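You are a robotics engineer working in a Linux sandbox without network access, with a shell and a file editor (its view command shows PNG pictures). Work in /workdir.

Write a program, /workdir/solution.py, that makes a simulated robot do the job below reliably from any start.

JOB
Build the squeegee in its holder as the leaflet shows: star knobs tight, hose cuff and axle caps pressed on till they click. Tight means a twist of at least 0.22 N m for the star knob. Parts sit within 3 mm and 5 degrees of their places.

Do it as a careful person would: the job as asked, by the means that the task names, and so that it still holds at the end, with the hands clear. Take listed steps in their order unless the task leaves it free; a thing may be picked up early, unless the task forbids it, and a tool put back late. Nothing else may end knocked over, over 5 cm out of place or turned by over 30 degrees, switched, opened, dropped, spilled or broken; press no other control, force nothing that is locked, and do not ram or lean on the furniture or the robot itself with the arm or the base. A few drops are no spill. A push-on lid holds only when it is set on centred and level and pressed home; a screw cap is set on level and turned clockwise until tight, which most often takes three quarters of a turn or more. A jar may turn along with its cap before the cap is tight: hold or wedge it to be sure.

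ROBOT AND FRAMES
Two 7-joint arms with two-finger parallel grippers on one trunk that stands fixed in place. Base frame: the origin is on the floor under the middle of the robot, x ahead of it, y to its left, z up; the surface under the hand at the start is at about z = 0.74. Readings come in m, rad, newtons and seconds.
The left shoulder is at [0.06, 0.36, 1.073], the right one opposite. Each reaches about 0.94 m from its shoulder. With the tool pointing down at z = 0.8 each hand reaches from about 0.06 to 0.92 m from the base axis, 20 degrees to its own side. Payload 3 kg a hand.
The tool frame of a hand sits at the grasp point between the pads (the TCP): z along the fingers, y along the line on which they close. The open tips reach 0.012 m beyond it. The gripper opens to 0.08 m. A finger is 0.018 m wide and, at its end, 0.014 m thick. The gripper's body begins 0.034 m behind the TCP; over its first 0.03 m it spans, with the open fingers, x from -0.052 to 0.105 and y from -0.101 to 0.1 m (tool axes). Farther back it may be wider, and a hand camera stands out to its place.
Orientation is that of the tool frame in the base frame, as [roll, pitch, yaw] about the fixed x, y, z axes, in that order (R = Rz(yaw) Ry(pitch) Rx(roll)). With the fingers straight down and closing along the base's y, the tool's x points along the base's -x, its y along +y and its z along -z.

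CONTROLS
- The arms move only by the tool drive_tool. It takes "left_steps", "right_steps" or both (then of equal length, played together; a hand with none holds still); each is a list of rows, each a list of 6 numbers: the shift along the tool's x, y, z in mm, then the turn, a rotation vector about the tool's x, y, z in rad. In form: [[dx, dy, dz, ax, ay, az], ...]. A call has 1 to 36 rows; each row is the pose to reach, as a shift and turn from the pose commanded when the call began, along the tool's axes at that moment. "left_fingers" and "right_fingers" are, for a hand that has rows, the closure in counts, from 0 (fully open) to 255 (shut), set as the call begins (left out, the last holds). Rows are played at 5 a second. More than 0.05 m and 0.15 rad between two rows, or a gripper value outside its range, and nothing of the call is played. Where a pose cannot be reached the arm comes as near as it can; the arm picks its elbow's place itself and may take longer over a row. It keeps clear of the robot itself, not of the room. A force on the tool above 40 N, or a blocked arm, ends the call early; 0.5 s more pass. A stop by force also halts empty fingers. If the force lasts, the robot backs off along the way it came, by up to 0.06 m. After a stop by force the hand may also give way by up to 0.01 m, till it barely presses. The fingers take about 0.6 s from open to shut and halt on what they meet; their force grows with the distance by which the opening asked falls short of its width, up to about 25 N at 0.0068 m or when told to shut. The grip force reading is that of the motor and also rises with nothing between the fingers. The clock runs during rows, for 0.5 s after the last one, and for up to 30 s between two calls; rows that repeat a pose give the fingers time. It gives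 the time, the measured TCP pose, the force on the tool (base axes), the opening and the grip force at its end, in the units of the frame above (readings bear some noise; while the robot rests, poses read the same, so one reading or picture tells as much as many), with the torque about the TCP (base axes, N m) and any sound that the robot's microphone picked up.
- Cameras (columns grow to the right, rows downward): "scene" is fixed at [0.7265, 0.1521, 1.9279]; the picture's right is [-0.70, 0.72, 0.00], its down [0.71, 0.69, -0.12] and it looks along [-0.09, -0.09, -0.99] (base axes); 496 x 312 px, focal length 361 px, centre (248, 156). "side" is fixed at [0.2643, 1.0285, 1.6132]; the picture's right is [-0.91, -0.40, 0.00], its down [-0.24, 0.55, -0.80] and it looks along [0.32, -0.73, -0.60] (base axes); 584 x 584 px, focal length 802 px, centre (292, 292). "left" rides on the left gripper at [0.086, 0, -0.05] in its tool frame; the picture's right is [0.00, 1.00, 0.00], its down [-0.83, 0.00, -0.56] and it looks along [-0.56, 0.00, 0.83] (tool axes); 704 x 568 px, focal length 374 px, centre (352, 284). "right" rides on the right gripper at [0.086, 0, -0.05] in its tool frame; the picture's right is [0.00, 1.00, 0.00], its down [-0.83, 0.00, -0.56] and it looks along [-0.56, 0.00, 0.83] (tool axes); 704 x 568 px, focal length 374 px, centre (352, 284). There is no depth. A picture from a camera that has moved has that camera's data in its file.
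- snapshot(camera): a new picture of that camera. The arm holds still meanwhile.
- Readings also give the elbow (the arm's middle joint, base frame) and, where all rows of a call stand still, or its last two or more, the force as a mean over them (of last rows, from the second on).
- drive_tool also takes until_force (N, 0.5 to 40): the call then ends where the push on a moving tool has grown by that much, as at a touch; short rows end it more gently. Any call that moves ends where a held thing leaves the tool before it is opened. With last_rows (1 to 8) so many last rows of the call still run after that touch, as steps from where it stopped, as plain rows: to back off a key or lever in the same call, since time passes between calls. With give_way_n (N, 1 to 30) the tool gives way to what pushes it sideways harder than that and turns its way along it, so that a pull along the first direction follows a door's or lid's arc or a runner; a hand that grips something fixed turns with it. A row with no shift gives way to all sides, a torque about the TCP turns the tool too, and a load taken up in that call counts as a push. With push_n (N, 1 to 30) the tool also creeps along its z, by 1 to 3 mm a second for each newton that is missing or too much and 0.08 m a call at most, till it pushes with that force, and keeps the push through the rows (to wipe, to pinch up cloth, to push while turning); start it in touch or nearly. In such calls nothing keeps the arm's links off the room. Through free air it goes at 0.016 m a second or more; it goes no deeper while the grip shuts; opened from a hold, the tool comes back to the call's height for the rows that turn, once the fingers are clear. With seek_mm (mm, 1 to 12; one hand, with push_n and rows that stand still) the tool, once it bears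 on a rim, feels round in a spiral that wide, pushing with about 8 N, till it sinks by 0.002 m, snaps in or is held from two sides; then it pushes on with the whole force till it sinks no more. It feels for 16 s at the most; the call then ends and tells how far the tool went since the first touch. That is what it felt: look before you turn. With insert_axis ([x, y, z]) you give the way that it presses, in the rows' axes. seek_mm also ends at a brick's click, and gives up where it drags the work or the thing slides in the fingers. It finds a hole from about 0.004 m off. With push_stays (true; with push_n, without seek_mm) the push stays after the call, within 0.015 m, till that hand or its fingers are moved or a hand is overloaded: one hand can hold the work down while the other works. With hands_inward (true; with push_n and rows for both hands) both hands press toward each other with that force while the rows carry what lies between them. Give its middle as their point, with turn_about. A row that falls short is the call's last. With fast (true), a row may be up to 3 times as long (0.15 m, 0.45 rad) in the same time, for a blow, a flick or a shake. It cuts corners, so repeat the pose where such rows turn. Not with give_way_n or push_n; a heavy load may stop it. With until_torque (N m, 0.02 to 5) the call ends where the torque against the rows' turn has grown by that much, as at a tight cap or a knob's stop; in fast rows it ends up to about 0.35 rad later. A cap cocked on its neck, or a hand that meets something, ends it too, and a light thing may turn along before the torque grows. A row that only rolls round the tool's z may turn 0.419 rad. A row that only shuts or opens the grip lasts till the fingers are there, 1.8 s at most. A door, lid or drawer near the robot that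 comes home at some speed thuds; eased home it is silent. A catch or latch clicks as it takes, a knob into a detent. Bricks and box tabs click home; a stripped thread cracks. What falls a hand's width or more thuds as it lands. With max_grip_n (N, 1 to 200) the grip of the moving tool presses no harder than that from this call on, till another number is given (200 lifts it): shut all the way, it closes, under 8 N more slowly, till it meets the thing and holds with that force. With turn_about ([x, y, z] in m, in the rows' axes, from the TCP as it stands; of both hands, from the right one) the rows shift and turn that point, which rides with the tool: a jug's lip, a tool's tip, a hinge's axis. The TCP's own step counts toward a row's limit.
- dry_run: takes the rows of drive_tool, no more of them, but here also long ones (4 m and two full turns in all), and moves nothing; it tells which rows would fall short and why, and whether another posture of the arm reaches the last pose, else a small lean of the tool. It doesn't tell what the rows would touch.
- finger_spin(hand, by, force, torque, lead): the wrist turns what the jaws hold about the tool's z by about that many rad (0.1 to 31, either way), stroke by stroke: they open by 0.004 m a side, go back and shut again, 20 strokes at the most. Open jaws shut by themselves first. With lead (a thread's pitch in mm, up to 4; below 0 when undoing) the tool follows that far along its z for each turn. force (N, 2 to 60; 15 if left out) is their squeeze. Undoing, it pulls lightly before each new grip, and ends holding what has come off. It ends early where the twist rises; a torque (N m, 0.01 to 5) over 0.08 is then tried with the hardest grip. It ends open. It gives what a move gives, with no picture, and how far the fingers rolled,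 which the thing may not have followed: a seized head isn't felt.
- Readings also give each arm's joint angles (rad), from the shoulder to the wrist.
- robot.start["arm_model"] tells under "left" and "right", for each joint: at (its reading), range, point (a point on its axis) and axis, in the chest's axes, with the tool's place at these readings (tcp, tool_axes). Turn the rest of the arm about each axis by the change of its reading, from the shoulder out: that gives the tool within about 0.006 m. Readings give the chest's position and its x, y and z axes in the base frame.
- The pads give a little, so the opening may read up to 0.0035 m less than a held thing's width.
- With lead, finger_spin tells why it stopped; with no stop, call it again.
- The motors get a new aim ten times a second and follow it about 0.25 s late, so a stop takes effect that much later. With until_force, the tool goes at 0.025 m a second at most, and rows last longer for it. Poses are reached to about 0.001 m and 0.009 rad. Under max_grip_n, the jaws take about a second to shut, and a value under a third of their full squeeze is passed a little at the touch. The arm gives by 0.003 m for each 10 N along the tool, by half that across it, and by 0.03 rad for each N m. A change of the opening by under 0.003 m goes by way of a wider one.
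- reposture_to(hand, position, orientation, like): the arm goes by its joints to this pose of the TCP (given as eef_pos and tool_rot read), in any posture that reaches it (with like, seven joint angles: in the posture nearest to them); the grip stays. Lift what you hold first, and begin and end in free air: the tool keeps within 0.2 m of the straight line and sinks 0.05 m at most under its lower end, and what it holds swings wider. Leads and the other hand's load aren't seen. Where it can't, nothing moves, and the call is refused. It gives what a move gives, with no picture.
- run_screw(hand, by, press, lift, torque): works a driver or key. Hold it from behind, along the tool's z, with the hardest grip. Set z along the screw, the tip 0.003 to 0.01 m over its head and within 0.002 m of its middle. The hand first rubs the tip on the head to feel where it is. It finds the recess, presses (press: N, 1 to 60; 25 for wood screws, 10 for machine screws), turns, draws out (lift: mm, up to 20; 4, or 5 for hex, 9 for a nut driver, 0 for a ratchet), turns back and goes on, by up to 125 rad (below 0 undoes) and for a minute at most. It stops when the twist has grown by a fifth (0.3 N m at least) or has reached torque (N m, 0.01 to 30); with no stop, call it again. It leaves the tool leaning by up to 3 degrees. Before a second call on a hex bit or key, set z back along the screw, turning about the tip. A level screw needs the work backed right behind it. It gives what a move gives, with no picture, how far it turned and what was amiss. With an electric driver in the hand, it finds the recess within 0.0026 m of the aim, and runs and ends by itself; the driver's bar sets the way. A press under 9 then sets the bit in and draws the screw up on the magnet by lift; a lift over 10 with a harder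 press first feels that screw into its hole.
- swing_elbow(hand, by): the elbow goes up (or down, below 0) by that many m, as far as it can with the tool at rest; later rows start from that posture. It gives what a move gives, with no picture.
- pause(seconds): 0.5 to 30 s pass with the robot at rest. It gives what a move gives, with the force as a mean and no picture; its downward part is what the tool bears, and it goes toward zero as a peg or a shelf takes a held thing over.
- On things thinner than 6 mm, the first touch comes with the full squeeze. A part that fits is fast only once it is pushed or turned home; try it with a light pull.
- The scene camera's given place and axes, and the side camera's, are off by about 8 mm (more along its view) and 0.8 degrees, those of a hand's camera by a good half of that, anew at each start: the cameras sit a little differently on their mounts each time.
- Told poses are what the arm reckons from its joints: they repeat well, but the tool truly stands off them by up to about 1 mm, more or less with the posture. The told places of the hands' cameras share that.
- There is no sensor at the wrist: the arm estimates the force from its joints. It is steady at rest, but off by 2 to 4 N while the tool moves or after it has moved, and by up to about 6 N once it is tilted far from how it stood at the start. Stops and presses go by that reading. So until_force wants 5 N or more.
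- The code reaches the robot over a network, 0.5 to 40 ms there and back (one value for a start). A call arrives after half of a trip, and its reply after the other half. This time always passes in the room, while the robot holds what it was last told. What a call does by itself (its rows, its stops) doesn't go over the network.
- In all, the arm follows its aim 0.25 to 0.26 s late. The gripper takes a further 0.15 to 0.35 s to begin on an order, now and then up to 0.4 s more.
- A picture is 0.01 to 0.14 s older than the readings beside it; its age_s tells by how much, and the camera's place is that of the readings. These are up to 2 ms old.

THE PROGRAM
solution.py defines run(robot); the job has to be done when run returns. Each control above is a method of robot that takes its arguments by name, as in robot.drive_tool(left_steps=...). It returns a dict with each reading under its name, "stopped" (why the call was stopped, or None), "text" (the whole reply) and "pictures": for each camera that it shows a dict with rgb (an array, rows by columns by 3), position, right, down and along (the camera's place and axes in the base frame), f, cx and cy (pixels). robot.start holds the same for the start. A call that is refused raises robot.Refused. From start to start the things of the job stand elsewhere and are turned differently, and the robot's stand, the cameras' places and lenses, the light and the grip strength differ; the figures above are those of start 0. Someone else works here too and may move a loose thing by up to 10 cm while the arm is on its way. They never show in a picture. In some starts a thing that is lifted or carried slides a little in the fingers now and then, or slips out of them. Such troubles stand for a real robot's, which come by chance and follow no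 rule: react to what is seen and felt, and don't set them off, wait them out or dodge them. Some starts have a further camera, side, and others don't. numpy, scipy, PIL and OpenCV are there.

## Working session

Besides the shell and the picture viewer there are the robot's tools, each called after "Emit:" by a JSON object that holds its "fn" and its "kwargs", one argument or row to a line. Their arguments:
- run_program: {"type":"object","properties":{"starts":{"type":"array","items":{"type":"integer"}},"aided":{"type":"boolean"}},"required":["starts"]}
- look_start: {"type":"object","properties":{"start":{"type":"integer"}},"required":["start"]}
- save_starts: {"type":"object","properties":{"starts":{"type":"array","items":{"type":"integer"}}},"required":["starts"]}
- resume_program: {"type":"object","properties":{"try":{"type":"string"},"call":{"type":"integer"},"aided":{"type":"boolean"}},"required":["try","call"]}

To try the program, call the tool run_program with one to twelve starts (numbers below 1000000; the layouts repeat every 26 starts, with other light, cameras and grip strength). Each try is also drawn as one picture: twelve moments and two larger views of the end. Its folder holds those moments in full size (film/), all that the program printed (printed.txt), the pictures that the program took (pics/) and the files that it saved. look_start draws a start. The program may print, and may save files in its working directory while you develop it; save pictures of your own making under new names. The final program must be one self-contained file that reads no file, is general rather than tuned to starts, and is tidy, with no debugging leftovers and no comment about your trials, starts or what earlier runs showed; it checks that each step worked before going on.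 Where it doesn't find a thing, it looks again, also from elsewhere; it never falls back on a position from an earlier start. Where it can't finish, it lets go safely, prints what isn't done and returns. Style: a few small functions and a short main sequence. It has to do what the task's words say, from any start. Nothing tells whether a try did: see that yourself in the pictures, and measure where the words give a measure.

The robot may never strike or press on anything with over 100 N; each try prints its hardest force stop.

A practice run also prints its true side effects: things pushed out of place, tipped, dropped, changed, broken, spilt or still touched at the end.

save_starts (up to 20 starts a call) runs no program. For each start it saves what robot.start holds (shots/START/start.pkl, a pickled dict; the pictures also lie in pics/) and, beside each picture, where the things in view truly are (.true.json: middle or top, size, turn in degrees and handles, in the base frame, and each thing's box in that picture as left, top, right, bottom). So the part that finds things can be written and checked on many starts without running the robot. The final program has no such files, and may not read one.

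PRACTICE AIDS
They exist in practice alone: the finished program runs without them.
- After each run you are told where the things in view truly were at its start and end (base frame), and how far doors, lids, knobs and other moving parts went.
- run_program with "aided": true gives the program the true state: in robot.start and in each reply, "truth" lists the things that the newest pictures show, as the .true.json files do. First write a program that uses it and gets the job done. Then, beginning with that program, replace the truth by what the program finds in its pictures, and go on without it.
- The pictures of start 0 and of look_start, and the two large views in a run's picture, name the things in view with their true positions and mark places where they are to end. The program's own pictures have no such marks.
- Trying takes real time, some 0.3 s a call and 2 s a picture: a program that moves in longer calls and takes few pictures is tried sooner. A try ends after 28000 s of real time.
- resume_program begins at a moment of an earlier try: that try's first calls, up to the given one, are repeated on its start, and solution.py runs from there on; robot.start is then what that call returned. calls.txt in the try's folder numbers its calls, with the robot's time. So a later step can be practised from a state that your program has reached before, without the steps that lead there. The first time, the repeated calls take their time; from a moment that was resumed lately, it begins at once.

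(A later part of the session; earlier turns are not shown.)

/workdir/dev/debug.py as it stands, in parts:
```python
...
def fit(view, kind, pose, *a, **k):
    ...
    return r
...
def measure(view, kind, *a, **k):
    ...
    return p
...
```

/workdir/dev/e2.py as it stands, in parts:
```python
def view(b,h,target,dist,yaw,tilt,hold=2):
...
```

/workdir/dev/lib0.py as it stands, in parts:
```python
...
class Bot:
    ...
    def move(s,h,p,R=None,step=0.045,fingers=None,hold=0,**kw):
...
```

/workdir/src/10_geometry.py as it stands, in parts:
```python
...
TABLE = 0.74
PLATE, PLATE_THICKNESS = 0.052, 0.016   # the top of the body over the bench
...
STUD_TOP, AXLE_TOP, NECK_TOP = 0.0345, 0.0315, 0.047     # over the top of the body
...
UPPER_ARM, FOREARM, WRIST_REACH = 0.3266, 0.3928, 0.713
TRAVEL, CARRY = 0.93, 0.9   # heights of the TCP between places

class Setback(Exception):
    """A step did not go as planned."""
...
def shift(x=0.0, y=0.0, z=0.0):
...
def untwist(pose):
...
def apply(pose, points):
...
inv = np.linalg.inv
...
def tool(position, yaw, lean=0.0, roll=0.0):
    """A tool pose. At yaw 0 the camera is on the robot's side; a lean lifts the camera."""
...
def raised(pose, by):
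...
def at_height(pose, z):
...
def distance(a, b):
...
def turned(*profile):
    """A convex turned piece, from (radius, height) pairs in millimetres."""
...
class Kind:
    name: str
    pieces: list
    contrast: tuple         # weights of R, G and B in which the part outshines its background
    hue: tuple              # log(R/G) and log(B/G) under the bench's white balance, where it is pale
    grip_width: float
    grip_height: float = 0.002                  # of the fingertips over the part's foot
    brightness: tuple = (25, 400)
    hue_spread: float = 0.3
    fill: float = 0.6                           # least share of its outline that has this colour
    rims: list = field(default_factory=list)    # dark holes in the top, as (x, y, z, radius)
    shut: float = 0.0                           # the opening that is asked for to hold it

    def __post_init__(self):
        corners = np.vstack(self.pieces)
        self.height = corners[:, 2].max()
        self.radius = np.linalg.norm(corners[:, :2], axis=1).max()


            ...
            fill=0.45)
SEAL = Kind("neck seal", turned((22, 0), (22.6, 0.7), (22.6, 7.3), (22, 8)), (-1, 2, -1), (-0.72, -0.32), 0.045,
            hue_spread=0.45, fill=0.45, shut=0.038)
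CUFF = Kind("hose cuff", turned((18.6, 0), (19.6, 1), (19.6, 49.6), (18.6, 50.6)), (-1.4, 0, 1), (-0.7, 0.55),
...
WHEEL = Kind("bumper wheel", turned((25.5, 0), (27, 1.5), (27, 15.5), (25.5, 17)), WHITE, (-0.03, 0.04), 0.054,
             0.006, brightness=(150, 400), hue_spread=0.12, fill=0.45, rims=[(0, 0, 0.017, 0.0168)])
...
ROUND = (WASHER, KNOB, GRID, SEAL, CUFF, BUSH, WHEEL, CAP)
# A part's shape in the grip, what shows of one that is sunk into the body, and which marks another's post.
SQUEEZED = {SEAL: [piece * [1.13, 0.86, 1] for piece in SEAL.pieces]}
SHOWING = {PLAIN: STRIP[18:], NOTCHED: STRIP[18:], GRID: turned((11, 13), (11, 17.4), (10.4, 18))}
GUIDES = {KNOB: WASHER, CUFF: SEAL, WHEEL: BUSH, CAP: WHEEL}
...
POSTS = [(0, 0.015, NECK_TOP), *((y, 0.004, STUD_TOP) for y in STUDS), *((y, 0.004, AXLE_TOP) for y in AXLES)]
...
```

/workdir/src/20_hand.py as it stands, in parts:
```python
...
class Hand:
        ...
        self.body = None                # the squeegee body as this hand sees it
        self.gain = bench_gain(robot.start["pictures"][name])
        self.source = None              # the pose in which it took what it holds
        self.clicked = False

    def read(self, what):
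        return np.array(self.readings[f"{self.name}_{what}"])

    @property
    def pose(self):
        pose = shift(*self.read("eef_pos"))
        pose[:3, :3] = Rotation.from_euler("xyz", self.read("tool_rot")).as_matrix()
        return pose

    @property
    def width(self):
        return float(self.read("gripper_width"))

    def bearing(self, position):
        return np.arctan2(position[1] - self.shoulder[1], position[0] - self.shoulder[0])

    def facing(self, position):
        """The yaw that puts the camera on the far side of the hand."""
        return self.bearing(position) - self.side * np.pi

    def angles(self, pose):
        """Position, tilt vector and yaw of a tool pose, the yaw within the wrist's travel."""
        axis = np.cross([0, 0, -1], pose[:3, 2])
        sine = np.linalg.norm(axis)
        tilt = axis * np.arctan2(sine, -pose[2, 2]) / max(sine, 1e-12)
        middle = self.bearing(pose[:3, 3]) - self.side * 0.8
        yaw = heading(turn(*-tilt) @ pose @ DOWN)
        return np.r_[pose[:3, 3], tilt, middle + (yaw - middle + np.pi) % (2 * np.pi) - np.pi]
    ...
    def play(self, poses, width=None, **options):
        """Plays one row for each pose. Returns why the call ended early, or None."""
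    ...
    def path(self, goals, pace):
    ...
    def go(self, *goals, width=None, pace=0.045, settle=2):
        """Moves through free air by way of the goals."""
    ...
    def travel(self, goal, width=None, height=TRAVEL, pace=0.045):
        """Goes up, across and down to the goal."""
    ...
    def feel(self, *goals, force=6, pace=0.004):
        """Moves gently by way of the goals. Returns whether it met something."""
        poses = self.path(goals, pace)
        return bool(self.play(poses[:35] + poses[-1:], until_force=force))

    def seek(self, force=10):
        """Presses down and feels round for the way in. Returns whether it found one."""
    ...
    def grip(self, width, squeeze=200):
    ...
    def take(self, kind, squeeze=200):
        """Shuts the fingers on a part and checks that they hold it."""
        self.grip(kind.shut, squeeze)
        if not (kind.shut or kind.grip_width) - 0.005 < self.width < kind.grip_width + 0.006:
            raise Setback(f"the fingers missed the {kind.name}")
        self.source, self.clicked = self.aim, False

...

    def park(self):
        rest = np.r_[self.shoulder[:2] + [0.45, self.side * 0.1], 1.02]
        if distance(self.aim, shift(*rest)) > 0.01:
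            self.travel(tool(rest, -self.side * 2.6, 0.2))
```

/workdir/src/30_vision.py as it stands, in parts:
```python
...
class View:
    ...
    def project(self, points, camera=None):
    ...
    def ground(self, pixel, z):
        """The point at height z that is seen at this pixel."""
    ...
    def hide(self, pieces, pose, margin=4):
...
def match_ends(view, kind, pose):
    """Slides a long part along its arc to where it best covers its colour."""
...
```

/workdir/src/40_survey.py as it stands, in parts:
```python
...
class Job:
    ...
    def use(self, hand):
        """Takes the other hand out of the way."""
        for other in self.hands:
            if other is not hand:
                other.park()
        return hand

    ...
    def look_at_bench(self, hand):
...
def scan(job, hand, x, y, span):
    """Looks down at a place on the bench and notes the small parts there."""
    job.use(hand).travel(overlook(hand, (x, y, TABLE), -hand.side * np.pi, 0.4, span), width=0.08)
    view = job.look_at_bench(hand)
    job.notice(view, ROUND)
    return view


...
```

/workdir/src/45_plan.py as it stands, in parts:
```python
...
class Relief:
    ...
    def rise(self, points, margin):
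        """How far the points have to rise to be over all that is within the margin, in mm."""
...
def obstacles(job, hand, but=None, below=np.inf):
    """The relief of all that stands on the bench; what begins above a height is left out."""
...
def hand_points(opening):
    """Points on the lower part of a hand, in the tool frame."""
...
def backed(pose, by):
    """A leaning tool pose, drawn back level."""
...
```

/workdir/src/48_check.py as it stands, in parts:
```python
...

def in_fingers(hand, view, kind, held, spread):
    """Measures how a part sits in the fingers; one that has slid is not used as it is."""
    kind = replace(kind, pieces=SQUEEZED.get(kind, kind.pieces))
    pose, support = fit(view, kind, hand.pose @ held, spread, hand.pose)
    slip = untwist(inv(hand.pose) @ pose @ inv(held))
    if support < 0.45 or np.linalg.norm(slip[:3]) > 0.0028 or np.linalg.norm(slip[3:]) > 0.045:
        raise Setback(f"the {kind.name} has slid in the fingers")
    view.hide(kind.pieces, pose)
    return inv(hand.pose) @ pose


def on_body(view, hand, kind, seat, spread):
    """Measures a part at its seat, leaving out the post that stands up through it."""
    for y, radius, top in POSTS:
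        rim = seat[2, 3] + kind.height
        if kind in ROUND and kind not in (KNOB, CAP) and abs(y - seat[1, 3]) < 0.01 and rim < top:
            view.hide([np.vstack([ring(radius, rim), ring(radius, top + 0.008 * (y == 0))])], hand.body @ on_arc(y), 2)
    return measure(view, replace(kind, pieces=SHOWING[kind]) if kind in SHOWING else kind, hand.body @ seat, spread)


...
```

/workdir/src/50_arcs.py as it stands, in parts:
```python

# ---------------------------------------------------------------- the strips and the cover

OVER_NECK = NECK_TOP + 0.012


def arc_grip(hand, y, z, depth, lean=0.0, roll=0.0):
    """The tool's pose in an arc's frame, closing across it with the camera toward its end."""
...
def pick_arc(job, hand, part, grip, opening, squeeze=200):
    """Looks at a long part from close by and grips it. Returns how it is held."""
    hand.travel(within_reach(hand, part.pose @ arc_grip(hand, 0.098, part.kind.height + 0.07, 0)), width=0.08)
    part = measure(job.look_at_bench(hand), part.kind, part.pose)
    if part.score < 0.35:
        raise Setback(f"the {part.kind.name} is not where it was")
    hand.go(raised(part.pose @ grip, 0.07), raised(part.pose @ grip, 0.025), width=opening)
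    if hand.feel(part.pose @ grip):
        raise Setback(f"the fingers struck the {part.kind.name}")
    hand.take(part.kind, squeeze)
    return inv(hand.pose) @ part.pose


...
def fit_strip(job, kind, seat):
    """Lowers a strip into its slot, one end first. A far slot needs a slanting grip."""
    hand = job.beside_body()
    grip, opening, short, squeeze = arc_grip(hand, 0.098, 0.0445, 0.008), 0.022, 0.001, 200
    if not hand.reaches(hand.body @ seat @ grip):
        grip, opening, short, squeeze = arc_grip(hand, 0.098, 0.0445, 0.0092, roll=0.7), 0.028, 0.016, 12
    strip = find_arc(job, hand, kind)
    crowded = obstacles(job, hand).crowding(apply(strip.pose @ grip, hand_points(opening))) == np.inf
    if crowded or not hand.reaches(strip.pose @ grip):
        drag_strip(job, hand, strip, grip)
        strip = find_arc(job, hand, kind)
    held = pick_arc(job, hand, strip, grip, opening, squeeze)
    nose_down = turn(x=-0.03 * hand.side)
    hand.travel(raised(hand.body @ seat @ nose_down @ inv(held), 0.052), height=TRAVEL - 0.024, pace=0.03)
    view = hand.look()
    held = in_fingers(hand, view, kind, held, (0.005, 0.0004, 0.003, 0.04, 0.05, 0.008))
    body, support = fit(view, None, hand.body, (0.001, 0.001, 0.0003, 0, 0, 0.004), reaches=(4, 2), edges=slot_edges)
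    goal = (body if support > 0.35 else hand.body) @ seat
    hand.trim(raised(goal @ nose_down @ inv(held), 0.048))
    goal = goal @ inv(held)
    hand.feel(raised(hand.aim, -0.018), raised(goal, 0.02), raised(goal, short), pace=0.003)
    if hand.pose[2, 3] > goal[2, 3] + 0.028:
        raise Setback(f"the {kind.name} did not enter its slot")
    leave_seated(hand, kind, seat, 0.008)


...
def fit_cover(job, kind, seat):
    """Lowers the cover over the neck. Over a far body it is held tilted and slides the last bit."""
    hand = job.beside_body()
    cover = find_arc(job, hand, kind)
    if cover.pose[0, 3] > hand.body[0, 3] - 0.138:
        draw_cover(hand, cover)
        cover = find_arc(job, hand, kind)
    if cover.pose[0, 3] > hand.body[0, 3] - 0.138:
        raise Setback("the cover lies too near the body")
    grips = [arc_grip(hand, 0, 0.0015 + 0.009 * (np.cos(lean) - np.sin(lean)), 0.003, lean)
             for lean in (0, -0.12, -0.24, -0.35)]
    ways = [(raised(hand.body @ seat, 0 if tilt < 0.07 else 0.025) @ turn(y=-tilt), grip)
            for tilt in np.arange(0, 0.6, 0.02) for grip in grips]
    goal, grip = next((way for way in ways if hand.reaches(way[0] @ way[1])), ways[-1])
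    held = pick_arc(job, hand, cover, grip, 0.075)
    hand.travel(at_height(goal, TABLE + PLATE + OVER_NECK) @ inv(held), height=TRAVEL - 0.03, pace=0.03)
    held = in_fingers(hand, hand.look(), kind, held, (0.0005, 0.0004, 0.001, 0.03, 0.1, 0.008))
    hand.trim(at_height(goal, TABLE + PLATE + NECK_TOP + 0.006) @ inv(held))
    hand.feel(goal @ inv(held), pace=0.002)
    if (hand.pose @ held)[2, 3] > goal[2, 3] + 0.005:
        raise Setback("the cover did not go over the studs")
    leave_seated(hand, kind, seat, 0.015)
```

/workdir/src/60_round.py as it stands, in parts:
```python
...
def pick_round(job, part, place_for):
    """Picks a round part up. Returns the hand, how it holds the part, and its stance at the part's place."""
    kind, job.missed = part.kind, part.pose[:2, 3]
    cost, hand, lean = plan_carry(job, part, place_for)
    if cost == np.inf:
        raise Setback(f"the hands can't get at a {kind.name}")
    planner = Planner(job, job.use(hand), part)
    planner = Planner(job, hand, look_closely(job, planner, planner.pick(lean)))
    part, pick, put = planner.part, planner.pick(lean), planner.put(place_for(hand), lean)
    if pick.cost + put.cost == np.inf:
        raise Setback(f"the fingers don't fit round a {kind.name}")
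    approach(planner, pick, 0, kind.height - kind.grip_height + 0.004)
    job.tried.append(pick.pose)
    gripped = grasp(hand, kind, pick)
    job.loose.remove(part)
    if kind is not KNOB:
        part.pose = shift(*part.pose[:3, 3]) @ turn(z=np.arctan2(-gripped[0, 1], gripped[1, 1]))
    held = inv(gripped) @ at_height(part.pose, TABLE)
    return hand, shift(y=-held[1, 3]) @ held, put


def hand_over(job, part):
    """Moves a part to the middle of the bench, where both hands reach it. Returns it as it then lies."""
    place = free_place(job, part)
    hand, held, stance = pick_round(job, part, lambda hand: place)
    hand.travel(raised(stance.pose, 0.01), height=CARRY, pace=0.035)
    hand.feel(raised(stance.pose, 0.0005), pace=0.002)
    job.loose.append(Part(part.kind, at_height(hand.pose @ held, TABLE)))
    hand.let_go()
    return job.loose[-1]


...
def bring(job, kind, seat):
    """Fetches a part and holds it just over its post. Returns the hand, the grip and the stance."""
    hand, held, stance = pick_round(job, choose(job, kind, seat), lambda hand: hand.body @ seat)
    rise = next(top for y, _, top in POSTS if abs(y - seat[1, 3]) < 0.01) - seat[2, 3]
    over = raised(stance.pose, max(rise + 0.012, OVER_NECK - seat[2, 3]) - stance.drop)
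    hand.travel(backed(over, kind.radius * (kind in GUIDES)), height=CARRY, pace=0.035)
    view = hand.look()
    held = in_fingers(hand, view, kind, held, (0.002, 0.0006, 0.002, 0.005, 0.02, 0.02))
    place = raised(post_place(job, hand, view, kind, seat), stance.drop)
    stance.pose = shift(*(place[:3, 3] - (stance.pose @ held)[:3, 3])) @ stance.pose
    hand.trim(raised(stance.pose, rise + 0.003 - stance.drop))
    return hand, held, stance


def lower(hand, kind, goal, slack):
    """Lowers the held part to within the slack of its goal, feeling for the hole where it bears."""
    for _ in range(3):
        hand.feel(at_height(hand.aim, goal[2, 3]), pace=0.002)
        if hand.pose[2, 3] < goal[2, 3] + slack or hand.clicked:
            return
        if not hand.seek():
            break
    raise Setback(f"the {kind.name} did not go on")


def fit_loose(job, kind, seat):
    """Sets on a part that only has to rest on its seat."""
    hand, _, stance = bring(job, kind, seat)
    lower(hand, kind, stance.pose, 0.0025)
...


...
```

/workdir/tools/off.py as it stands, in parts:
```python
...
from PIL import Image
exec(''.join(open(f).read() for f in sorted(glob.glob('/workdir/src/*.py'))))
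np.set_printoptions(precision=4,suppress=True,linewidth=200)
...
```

View /tmp/a.png

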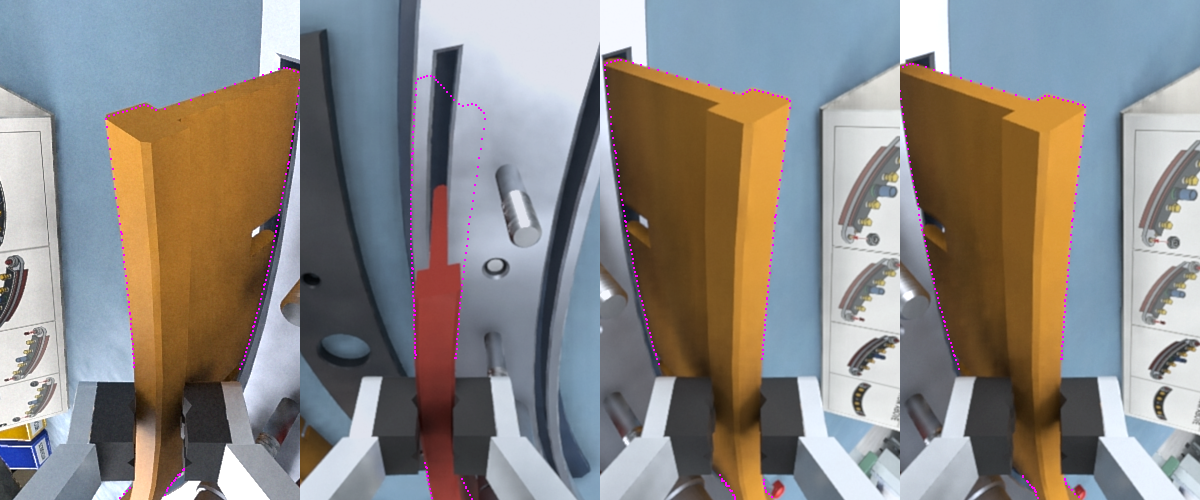

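```bash
cd /workdir
python3 - <<'E'
def edit(f,*pairs):
    p='/workdir/src/'+f; s=open(p).read()
    for a,b in pairs:
        if isinstance(a,tuple): a=s[s.index(a[0]):s.index(a[1]) if a[1] else None]
        assert a in s,(f,a); s=s.replace(a,b)
    open(p,'w').write(s)
import inspect
open('/workdir/tools/ed.py','w').write('''def edit(f,*pairs):
    p='/workdir/src/'+f if not f.startswith('/') else f; s=open(p).read()
    for a,b in pairs:
        if isinstance(a,tuple): i=s.index(a[0]); a=s[i:s.index(a[1],i) if a[1] else None]
        assert a in s,(f,a); s=s.replace(a,b)
    open(p,'w').write(s)
''')
edit('10_geometry.py',
 (("# A part's shape in the grip","SHOWING ="),'''# What shows best of a part in the fingers and of one that is sunk into the body, and which marks another's post.
HUBS = {WHEEL: replace(WHEEL, pieces=turned((16.8, 17), (16.8, 17.1)), contrast=(-1, 0, 0), rims=[])}
'''),
 ("    shut: float = 0.0                           # the opening that is asked for to hold it\n","    wall: float = 0.0                           # how far off its axis a ring is taken by its wall\n"),
 ("(-0.72, -0.32), 0.045,\n            hue_spread=0.45, fill=0.45, shut=0.038)","(-0.72, -0.32), 0.009,\n            hue_spread=0.45, fill=0.45, wall=0.018)"),
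 ("TRAVEL, CARRY = 0.93, 0.9   # heights of the TCP between places","TRAVEL = 0.93               # height of the TCP between places\nPOSTURE = [-0.25, 0.25, 0, 2.0, -0.1, 0.7, -2.8]    # joint angles of an arm at rest"))
edit('20_hand.py',
 ('''        return bool(self.play(poses[:35] + poses[-1:], until_force=force))
''','''        start = self.pose
        met = self.play(poses[:35] + poses[-1:], until_force=force)
        if met and force < 8 and distance(self.pose, start) < 0.002:    # the reading jumps as the arm sets off
            met = self.play(poses[:35] + poses[-1:], until_force=force)
        return bool(met)
'''),
 ('''        self.grip(kind.shut, squeeze)
        if not (kind.shut or kind.grip_width) - 0.005 < self.width < kind.grip_width + 0.006:''','''        self.grip(0, squeeze)
        if not -0.005 < self.width - kind.grip_width < 0.006:'''),
 (("    def park(self):",None),'''    @property
    def twisted(self):
        """Whether the shoulder has drifted toward a posture in which it runs out of travel."""
        return abs(self.read("joint angles")[[0, 2]]).max() > 1.25

    def park(self):
        rest = tool(np.r_[self.shoulder[:2] + [0.62, self.side * 0.15], 1.0], -self.side * 2.6, 0.2)
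        with suppress(Setback):
            if distance(self.aim, rest) > 0.01:
                self.travel(rest)
        if self.twisted and self.aim[2, 3] > TRAVEL - 0.01:
            with suppress(self.robot.Refused):
                self.readings.update(self.robot.reposture_to(
                    hand=self.name, position=rest[:3, 3].tolist(), like=POSTURE,
                    orientation=Rotation.from_matrix(rest[:3, :3]).as_euler("xyz").tolist()))
                self.aim = self.pose
'''))
edit('40_survey.py',
 ('''        """Takes the other hand out of the way."""
        for other in self.hands:
            if other is not hand:
''','''        """Takes the other hand out of the way, and untwists this one."""
        for other in self.hands:
            if other is not hand or hand.twisted:
'''))
edit('48_check.py',
 (("def in_fingers","def on_body"),'''def in_fingers(hand, view, kind, held, spread, most=0.045):
    """Measures how a part sits in the fingers; one that has slid or turned too far is not used as it is."""
    expected = hand.pose @ held
    pose, support = fit(view, HUBS.get(kind, kind), expected, spread, hand.pose, (8, 4, 2) if kind in ROUND else (24, 16, 8, 4, 2))
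    view.hide(kind.pieces, pose)
    sunk = abs(pose[2, 3] - expected[2, 3]) if kind in ROUND else 0
    if kind in ROUND:       # its height is known better than the picture tells
        seen, due = (apply(p, [0, 0, kind.height / 2]) for p in (pose, expected))
        pose = shift(*(view.ground(view.project(seen), due[2]) - seen)) @ pose
    slip = untwist(inv(hand.pose) @ pose @ inv(held))
    if support < 0.45 or sunk > 0.0055 or np.linalg.norm(slip[:3]) > 0.0035 or np.linalg.norm(slip[3:]) > most:
        raise Setback(f"the {kind.name} has slid in the fingers")
    return inv(hand.pose) @ pose


'''))
edit('50_arcs.py',
 ('''    part = measure(job.look_at_bench(hand), part.kind, part.pose)
''','''    view = job.look_at_bench(hand)
    part = measure(view, part.kind, match_ends(view, part.kind, measure(view, part.kind, part.pose).pose))
'''),
 ("inv(held), 0.052), height=TRAVEL - 0.024, pace=0.03)","inv(held), 0.068), height=TRAVEL - 0.024, pace=0.03)"),
 ("(0.005, 0.0004, 0.003, 0.04, 0.05, 0.008))","(0.005, 0.0004, 0.003, 0.04, 0.05, 0.008), most=0.2)"),
 ("    hand.travel(at_height(goal, TABLE + PLATE + OVER_NECK) @ inv(held), height=TRAVEL - 0.03, pace=0.03)\n",
  "    carry(job, hand, kind, held, at_height(goal, TABLE + PLATE + OVER_NECK) @ inv(held))\n"),
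 ('''    hand.feel(goal @ inv(held), pace=0.002)
    if (hand.pose @ held)[2, 3] > goal[2, 3] + 0.005:
        raise Setback("the cover did not go over the studs")
''','''    lower(hand, kind, goal @ inv(held), 0.004)
'''),
 ('''

# ---------------------------------------------------------------- the strips and the cover

OVER_NECK = NECK_TOP + 0.012
''','''

# ---------------------------------------------------------------- carrying and setting down

def carry(job, hand, kind, held, goal):
    """Carries a part to the goal, no higher than the things on the way ask for."""
    relief = obstacles(job, hand)
    points = np.vstack([hand_points(round(hand.width, 3)), apply(held, np.vstack(kind.pieces))])
    level = at_height(goal, hand.aim[2, 3])
    poses = [hand.aim, *hand.path([level], 0.025)]
    needs = [relief.rise(apply(pose, points), 25) + 0.009 for pose in poses[1:]]
    rises = np.maximum.accumulate(np.maximum(needs + [goal[2, 3] - level[2, 3]], 0.032))
    hand.go(*map(raised, poses, rises), goal, pace=0.03)


def lower(hand, kind, goal, slack):
    """Lowers the held part to within the slack of its goal, feeling for the hole where it bears."""
    for _ in range(3):
        hand.feel(at_height(hand.aim, goal[2, 3]), pace=0.002)
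        if hand.pose[2, 3] < goal[2, 3] + slack or hand.clicked:
            return
        if not hand.seek():
            break
    raise Setback(f"the {kind.name} did not go on")


# ---------------------------------------------------------------- the strips and the cover

OVER_NECK = NECK_TOP + 0.012
'''))
edit('60_round.py',
 (("def lower(","def fit_loose"),""),
 ("    hand.travel(raised(stance.pose, 0.01), height=CARRY, pace=0.035)\n","    carry(job, hand, part.kind, held, raised(stance.pose, 0.008))\n"),
 ("    rise = next(top for y, _, top in POSTS if abs(y - seat[1, 3]) < 0.01) - seat[2, 3]\n","    rise = obstacles(job, hand).rise((hand.body @ seat)[None, :3, 3], 2)\n"),
 ("    hand.travel(backed(over, kind.radius * (kind in GUIDES)), height=CARRY, pace=0.035)\n","    carry(job, hand, kind, held, backed(over, kind.radius * (kind in GUIDES)))\n"),
 ("    return hand, shift(y=-held[1, 3]) @ held, put","    return hand, shift(y=np.sign(held[1, 3]) * kind.wall - held[1, 3]) @ held, put"))
E
grep -n "def round_grip" -A6 src/45_plan.py; grep -n "def fit_seal" -A16 src/60_round.py
```

```text
64:def round_grip(kind, place, yaw, lean):
65-    """The tool pose with the middle of the pads on the axis of a part that stands at this place."""
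66-    height = kind.grip_height + 0.009 * (np.cos(lean) + np.sin(lean))
67-    return tool(place[:3, 3] + [0, 0, height], yaw, lean) @ shift(z=-0.003)
68-
69-
70-def backed(pose, by):
118:def fit_seal(job, kind, seat):
119-    """The seal is oval in the grip: the fingers ease off over the neck, and then press it home."""
120-    hand, _, stance = bring(job, kind, seat)
121-    hand.grip(0.0425)
122-    hand.feel(stance.pose, pace=0.002)
123-    hand.let_go(0.008)
124-    for _ in range(2):
125-        if is_seated(hand, kind, seat):
126-            return
127-        hand.go(raised(stance.pose, 0.04), width=0.035)
128-        hand.feel(raised(stance.pose, 0.006 - stance.drop), force=8, pace=0.002)
129-        hand.go(raised(stance.pose, 0.05), width=0.05)
130-    if not is_seated(hand, kind, seat):
131-        raise Setback("the seal did not go home")
132-
133-
134-def fit_snap(job, kind, seat):
```

```bash
cd /workdir && ls && wc -l src/*.py dev/debug.py && cat build.sh
```

```text
__pycache__
build.sh
dev
pics
res.sh
runs
shots
solution.py
src
start0
tools
  199 src/10_geometry.py
  166 src/20_hand.py
  327 src/30_vision.py
  130 src/40_survey.py
  159 src/45_plan.py
   45 src/48_check.py
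  121 src/50_arcs.py
  171 src/60_round.py
   70 src/80_run.py
  117 dev/debug.py
 1505 total
#!/bin/bash
# build.sh final | build.sh [before-hooks file] ; DEV='python line' is appended after the hooks
cd /workdir
if [ "$1" = final ]; then cat src/*.py > solution.py
else cat src/*.py "$@" dev/debug.py > solution.py; echo "$DEV" >> solution.py; fi
python3 -m py_compile solution.py
[15:25] shuffle drive (pads rubbing) rocks the body, slow. Roll-only strokes with lean: tilt torque .6-1 Nm, 3.9 s/stroke, no real-time gain. Sim is ~3-5x slower than sim time once a knob is on. Keep cone strokes. Knob can slide 3 mm/tilt 5deg in fingers (still went on).
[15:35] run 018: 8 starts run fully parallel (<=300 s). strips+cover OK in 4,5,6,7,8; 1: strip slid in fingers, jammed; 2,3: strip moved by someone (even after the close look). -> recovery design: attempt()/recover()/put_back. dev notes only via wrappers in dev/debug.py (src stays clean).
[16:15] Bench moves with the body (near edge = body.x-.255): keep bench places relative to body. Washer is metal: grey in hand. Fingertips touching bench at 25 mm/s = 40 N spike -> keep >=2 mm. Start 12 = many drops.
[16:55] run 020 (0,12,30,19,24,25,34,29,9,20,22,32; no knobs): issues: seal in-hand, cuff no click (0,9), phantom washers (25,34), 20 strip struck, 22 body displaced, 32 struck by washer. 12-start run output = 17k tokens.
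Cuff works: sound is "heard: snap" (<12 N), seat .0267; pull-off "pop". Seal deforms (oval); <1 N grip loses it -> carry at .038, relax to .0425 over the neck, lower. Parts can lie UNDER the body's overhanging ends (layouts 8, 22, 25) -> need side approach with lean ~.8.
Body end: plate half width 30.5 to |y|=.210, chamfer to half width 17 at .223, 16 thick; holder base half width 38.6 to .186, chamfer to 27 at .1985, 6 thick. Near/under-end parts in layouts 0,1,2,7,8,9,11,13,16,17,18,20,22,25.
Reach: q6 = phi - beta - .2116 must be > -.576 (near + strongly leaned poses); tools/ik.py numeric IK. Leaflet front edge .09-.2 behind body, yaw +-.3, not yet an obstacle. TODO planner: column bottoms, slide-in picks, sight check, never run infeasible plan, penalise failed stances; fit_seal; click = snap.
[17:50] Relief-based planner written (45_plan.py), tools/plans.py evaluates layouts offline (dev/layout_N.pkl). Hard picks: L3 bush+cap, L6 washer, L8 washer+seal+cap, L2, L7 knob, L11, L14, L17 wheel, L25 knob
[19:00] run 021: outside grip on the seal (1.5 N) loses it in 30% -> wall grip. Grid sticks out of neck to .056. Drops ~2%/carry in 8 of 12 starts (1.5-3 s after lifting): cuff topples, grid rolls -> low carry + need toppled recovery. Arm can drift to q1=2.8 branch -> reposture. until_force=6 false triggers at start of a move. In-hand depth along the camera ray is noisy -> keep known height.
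```

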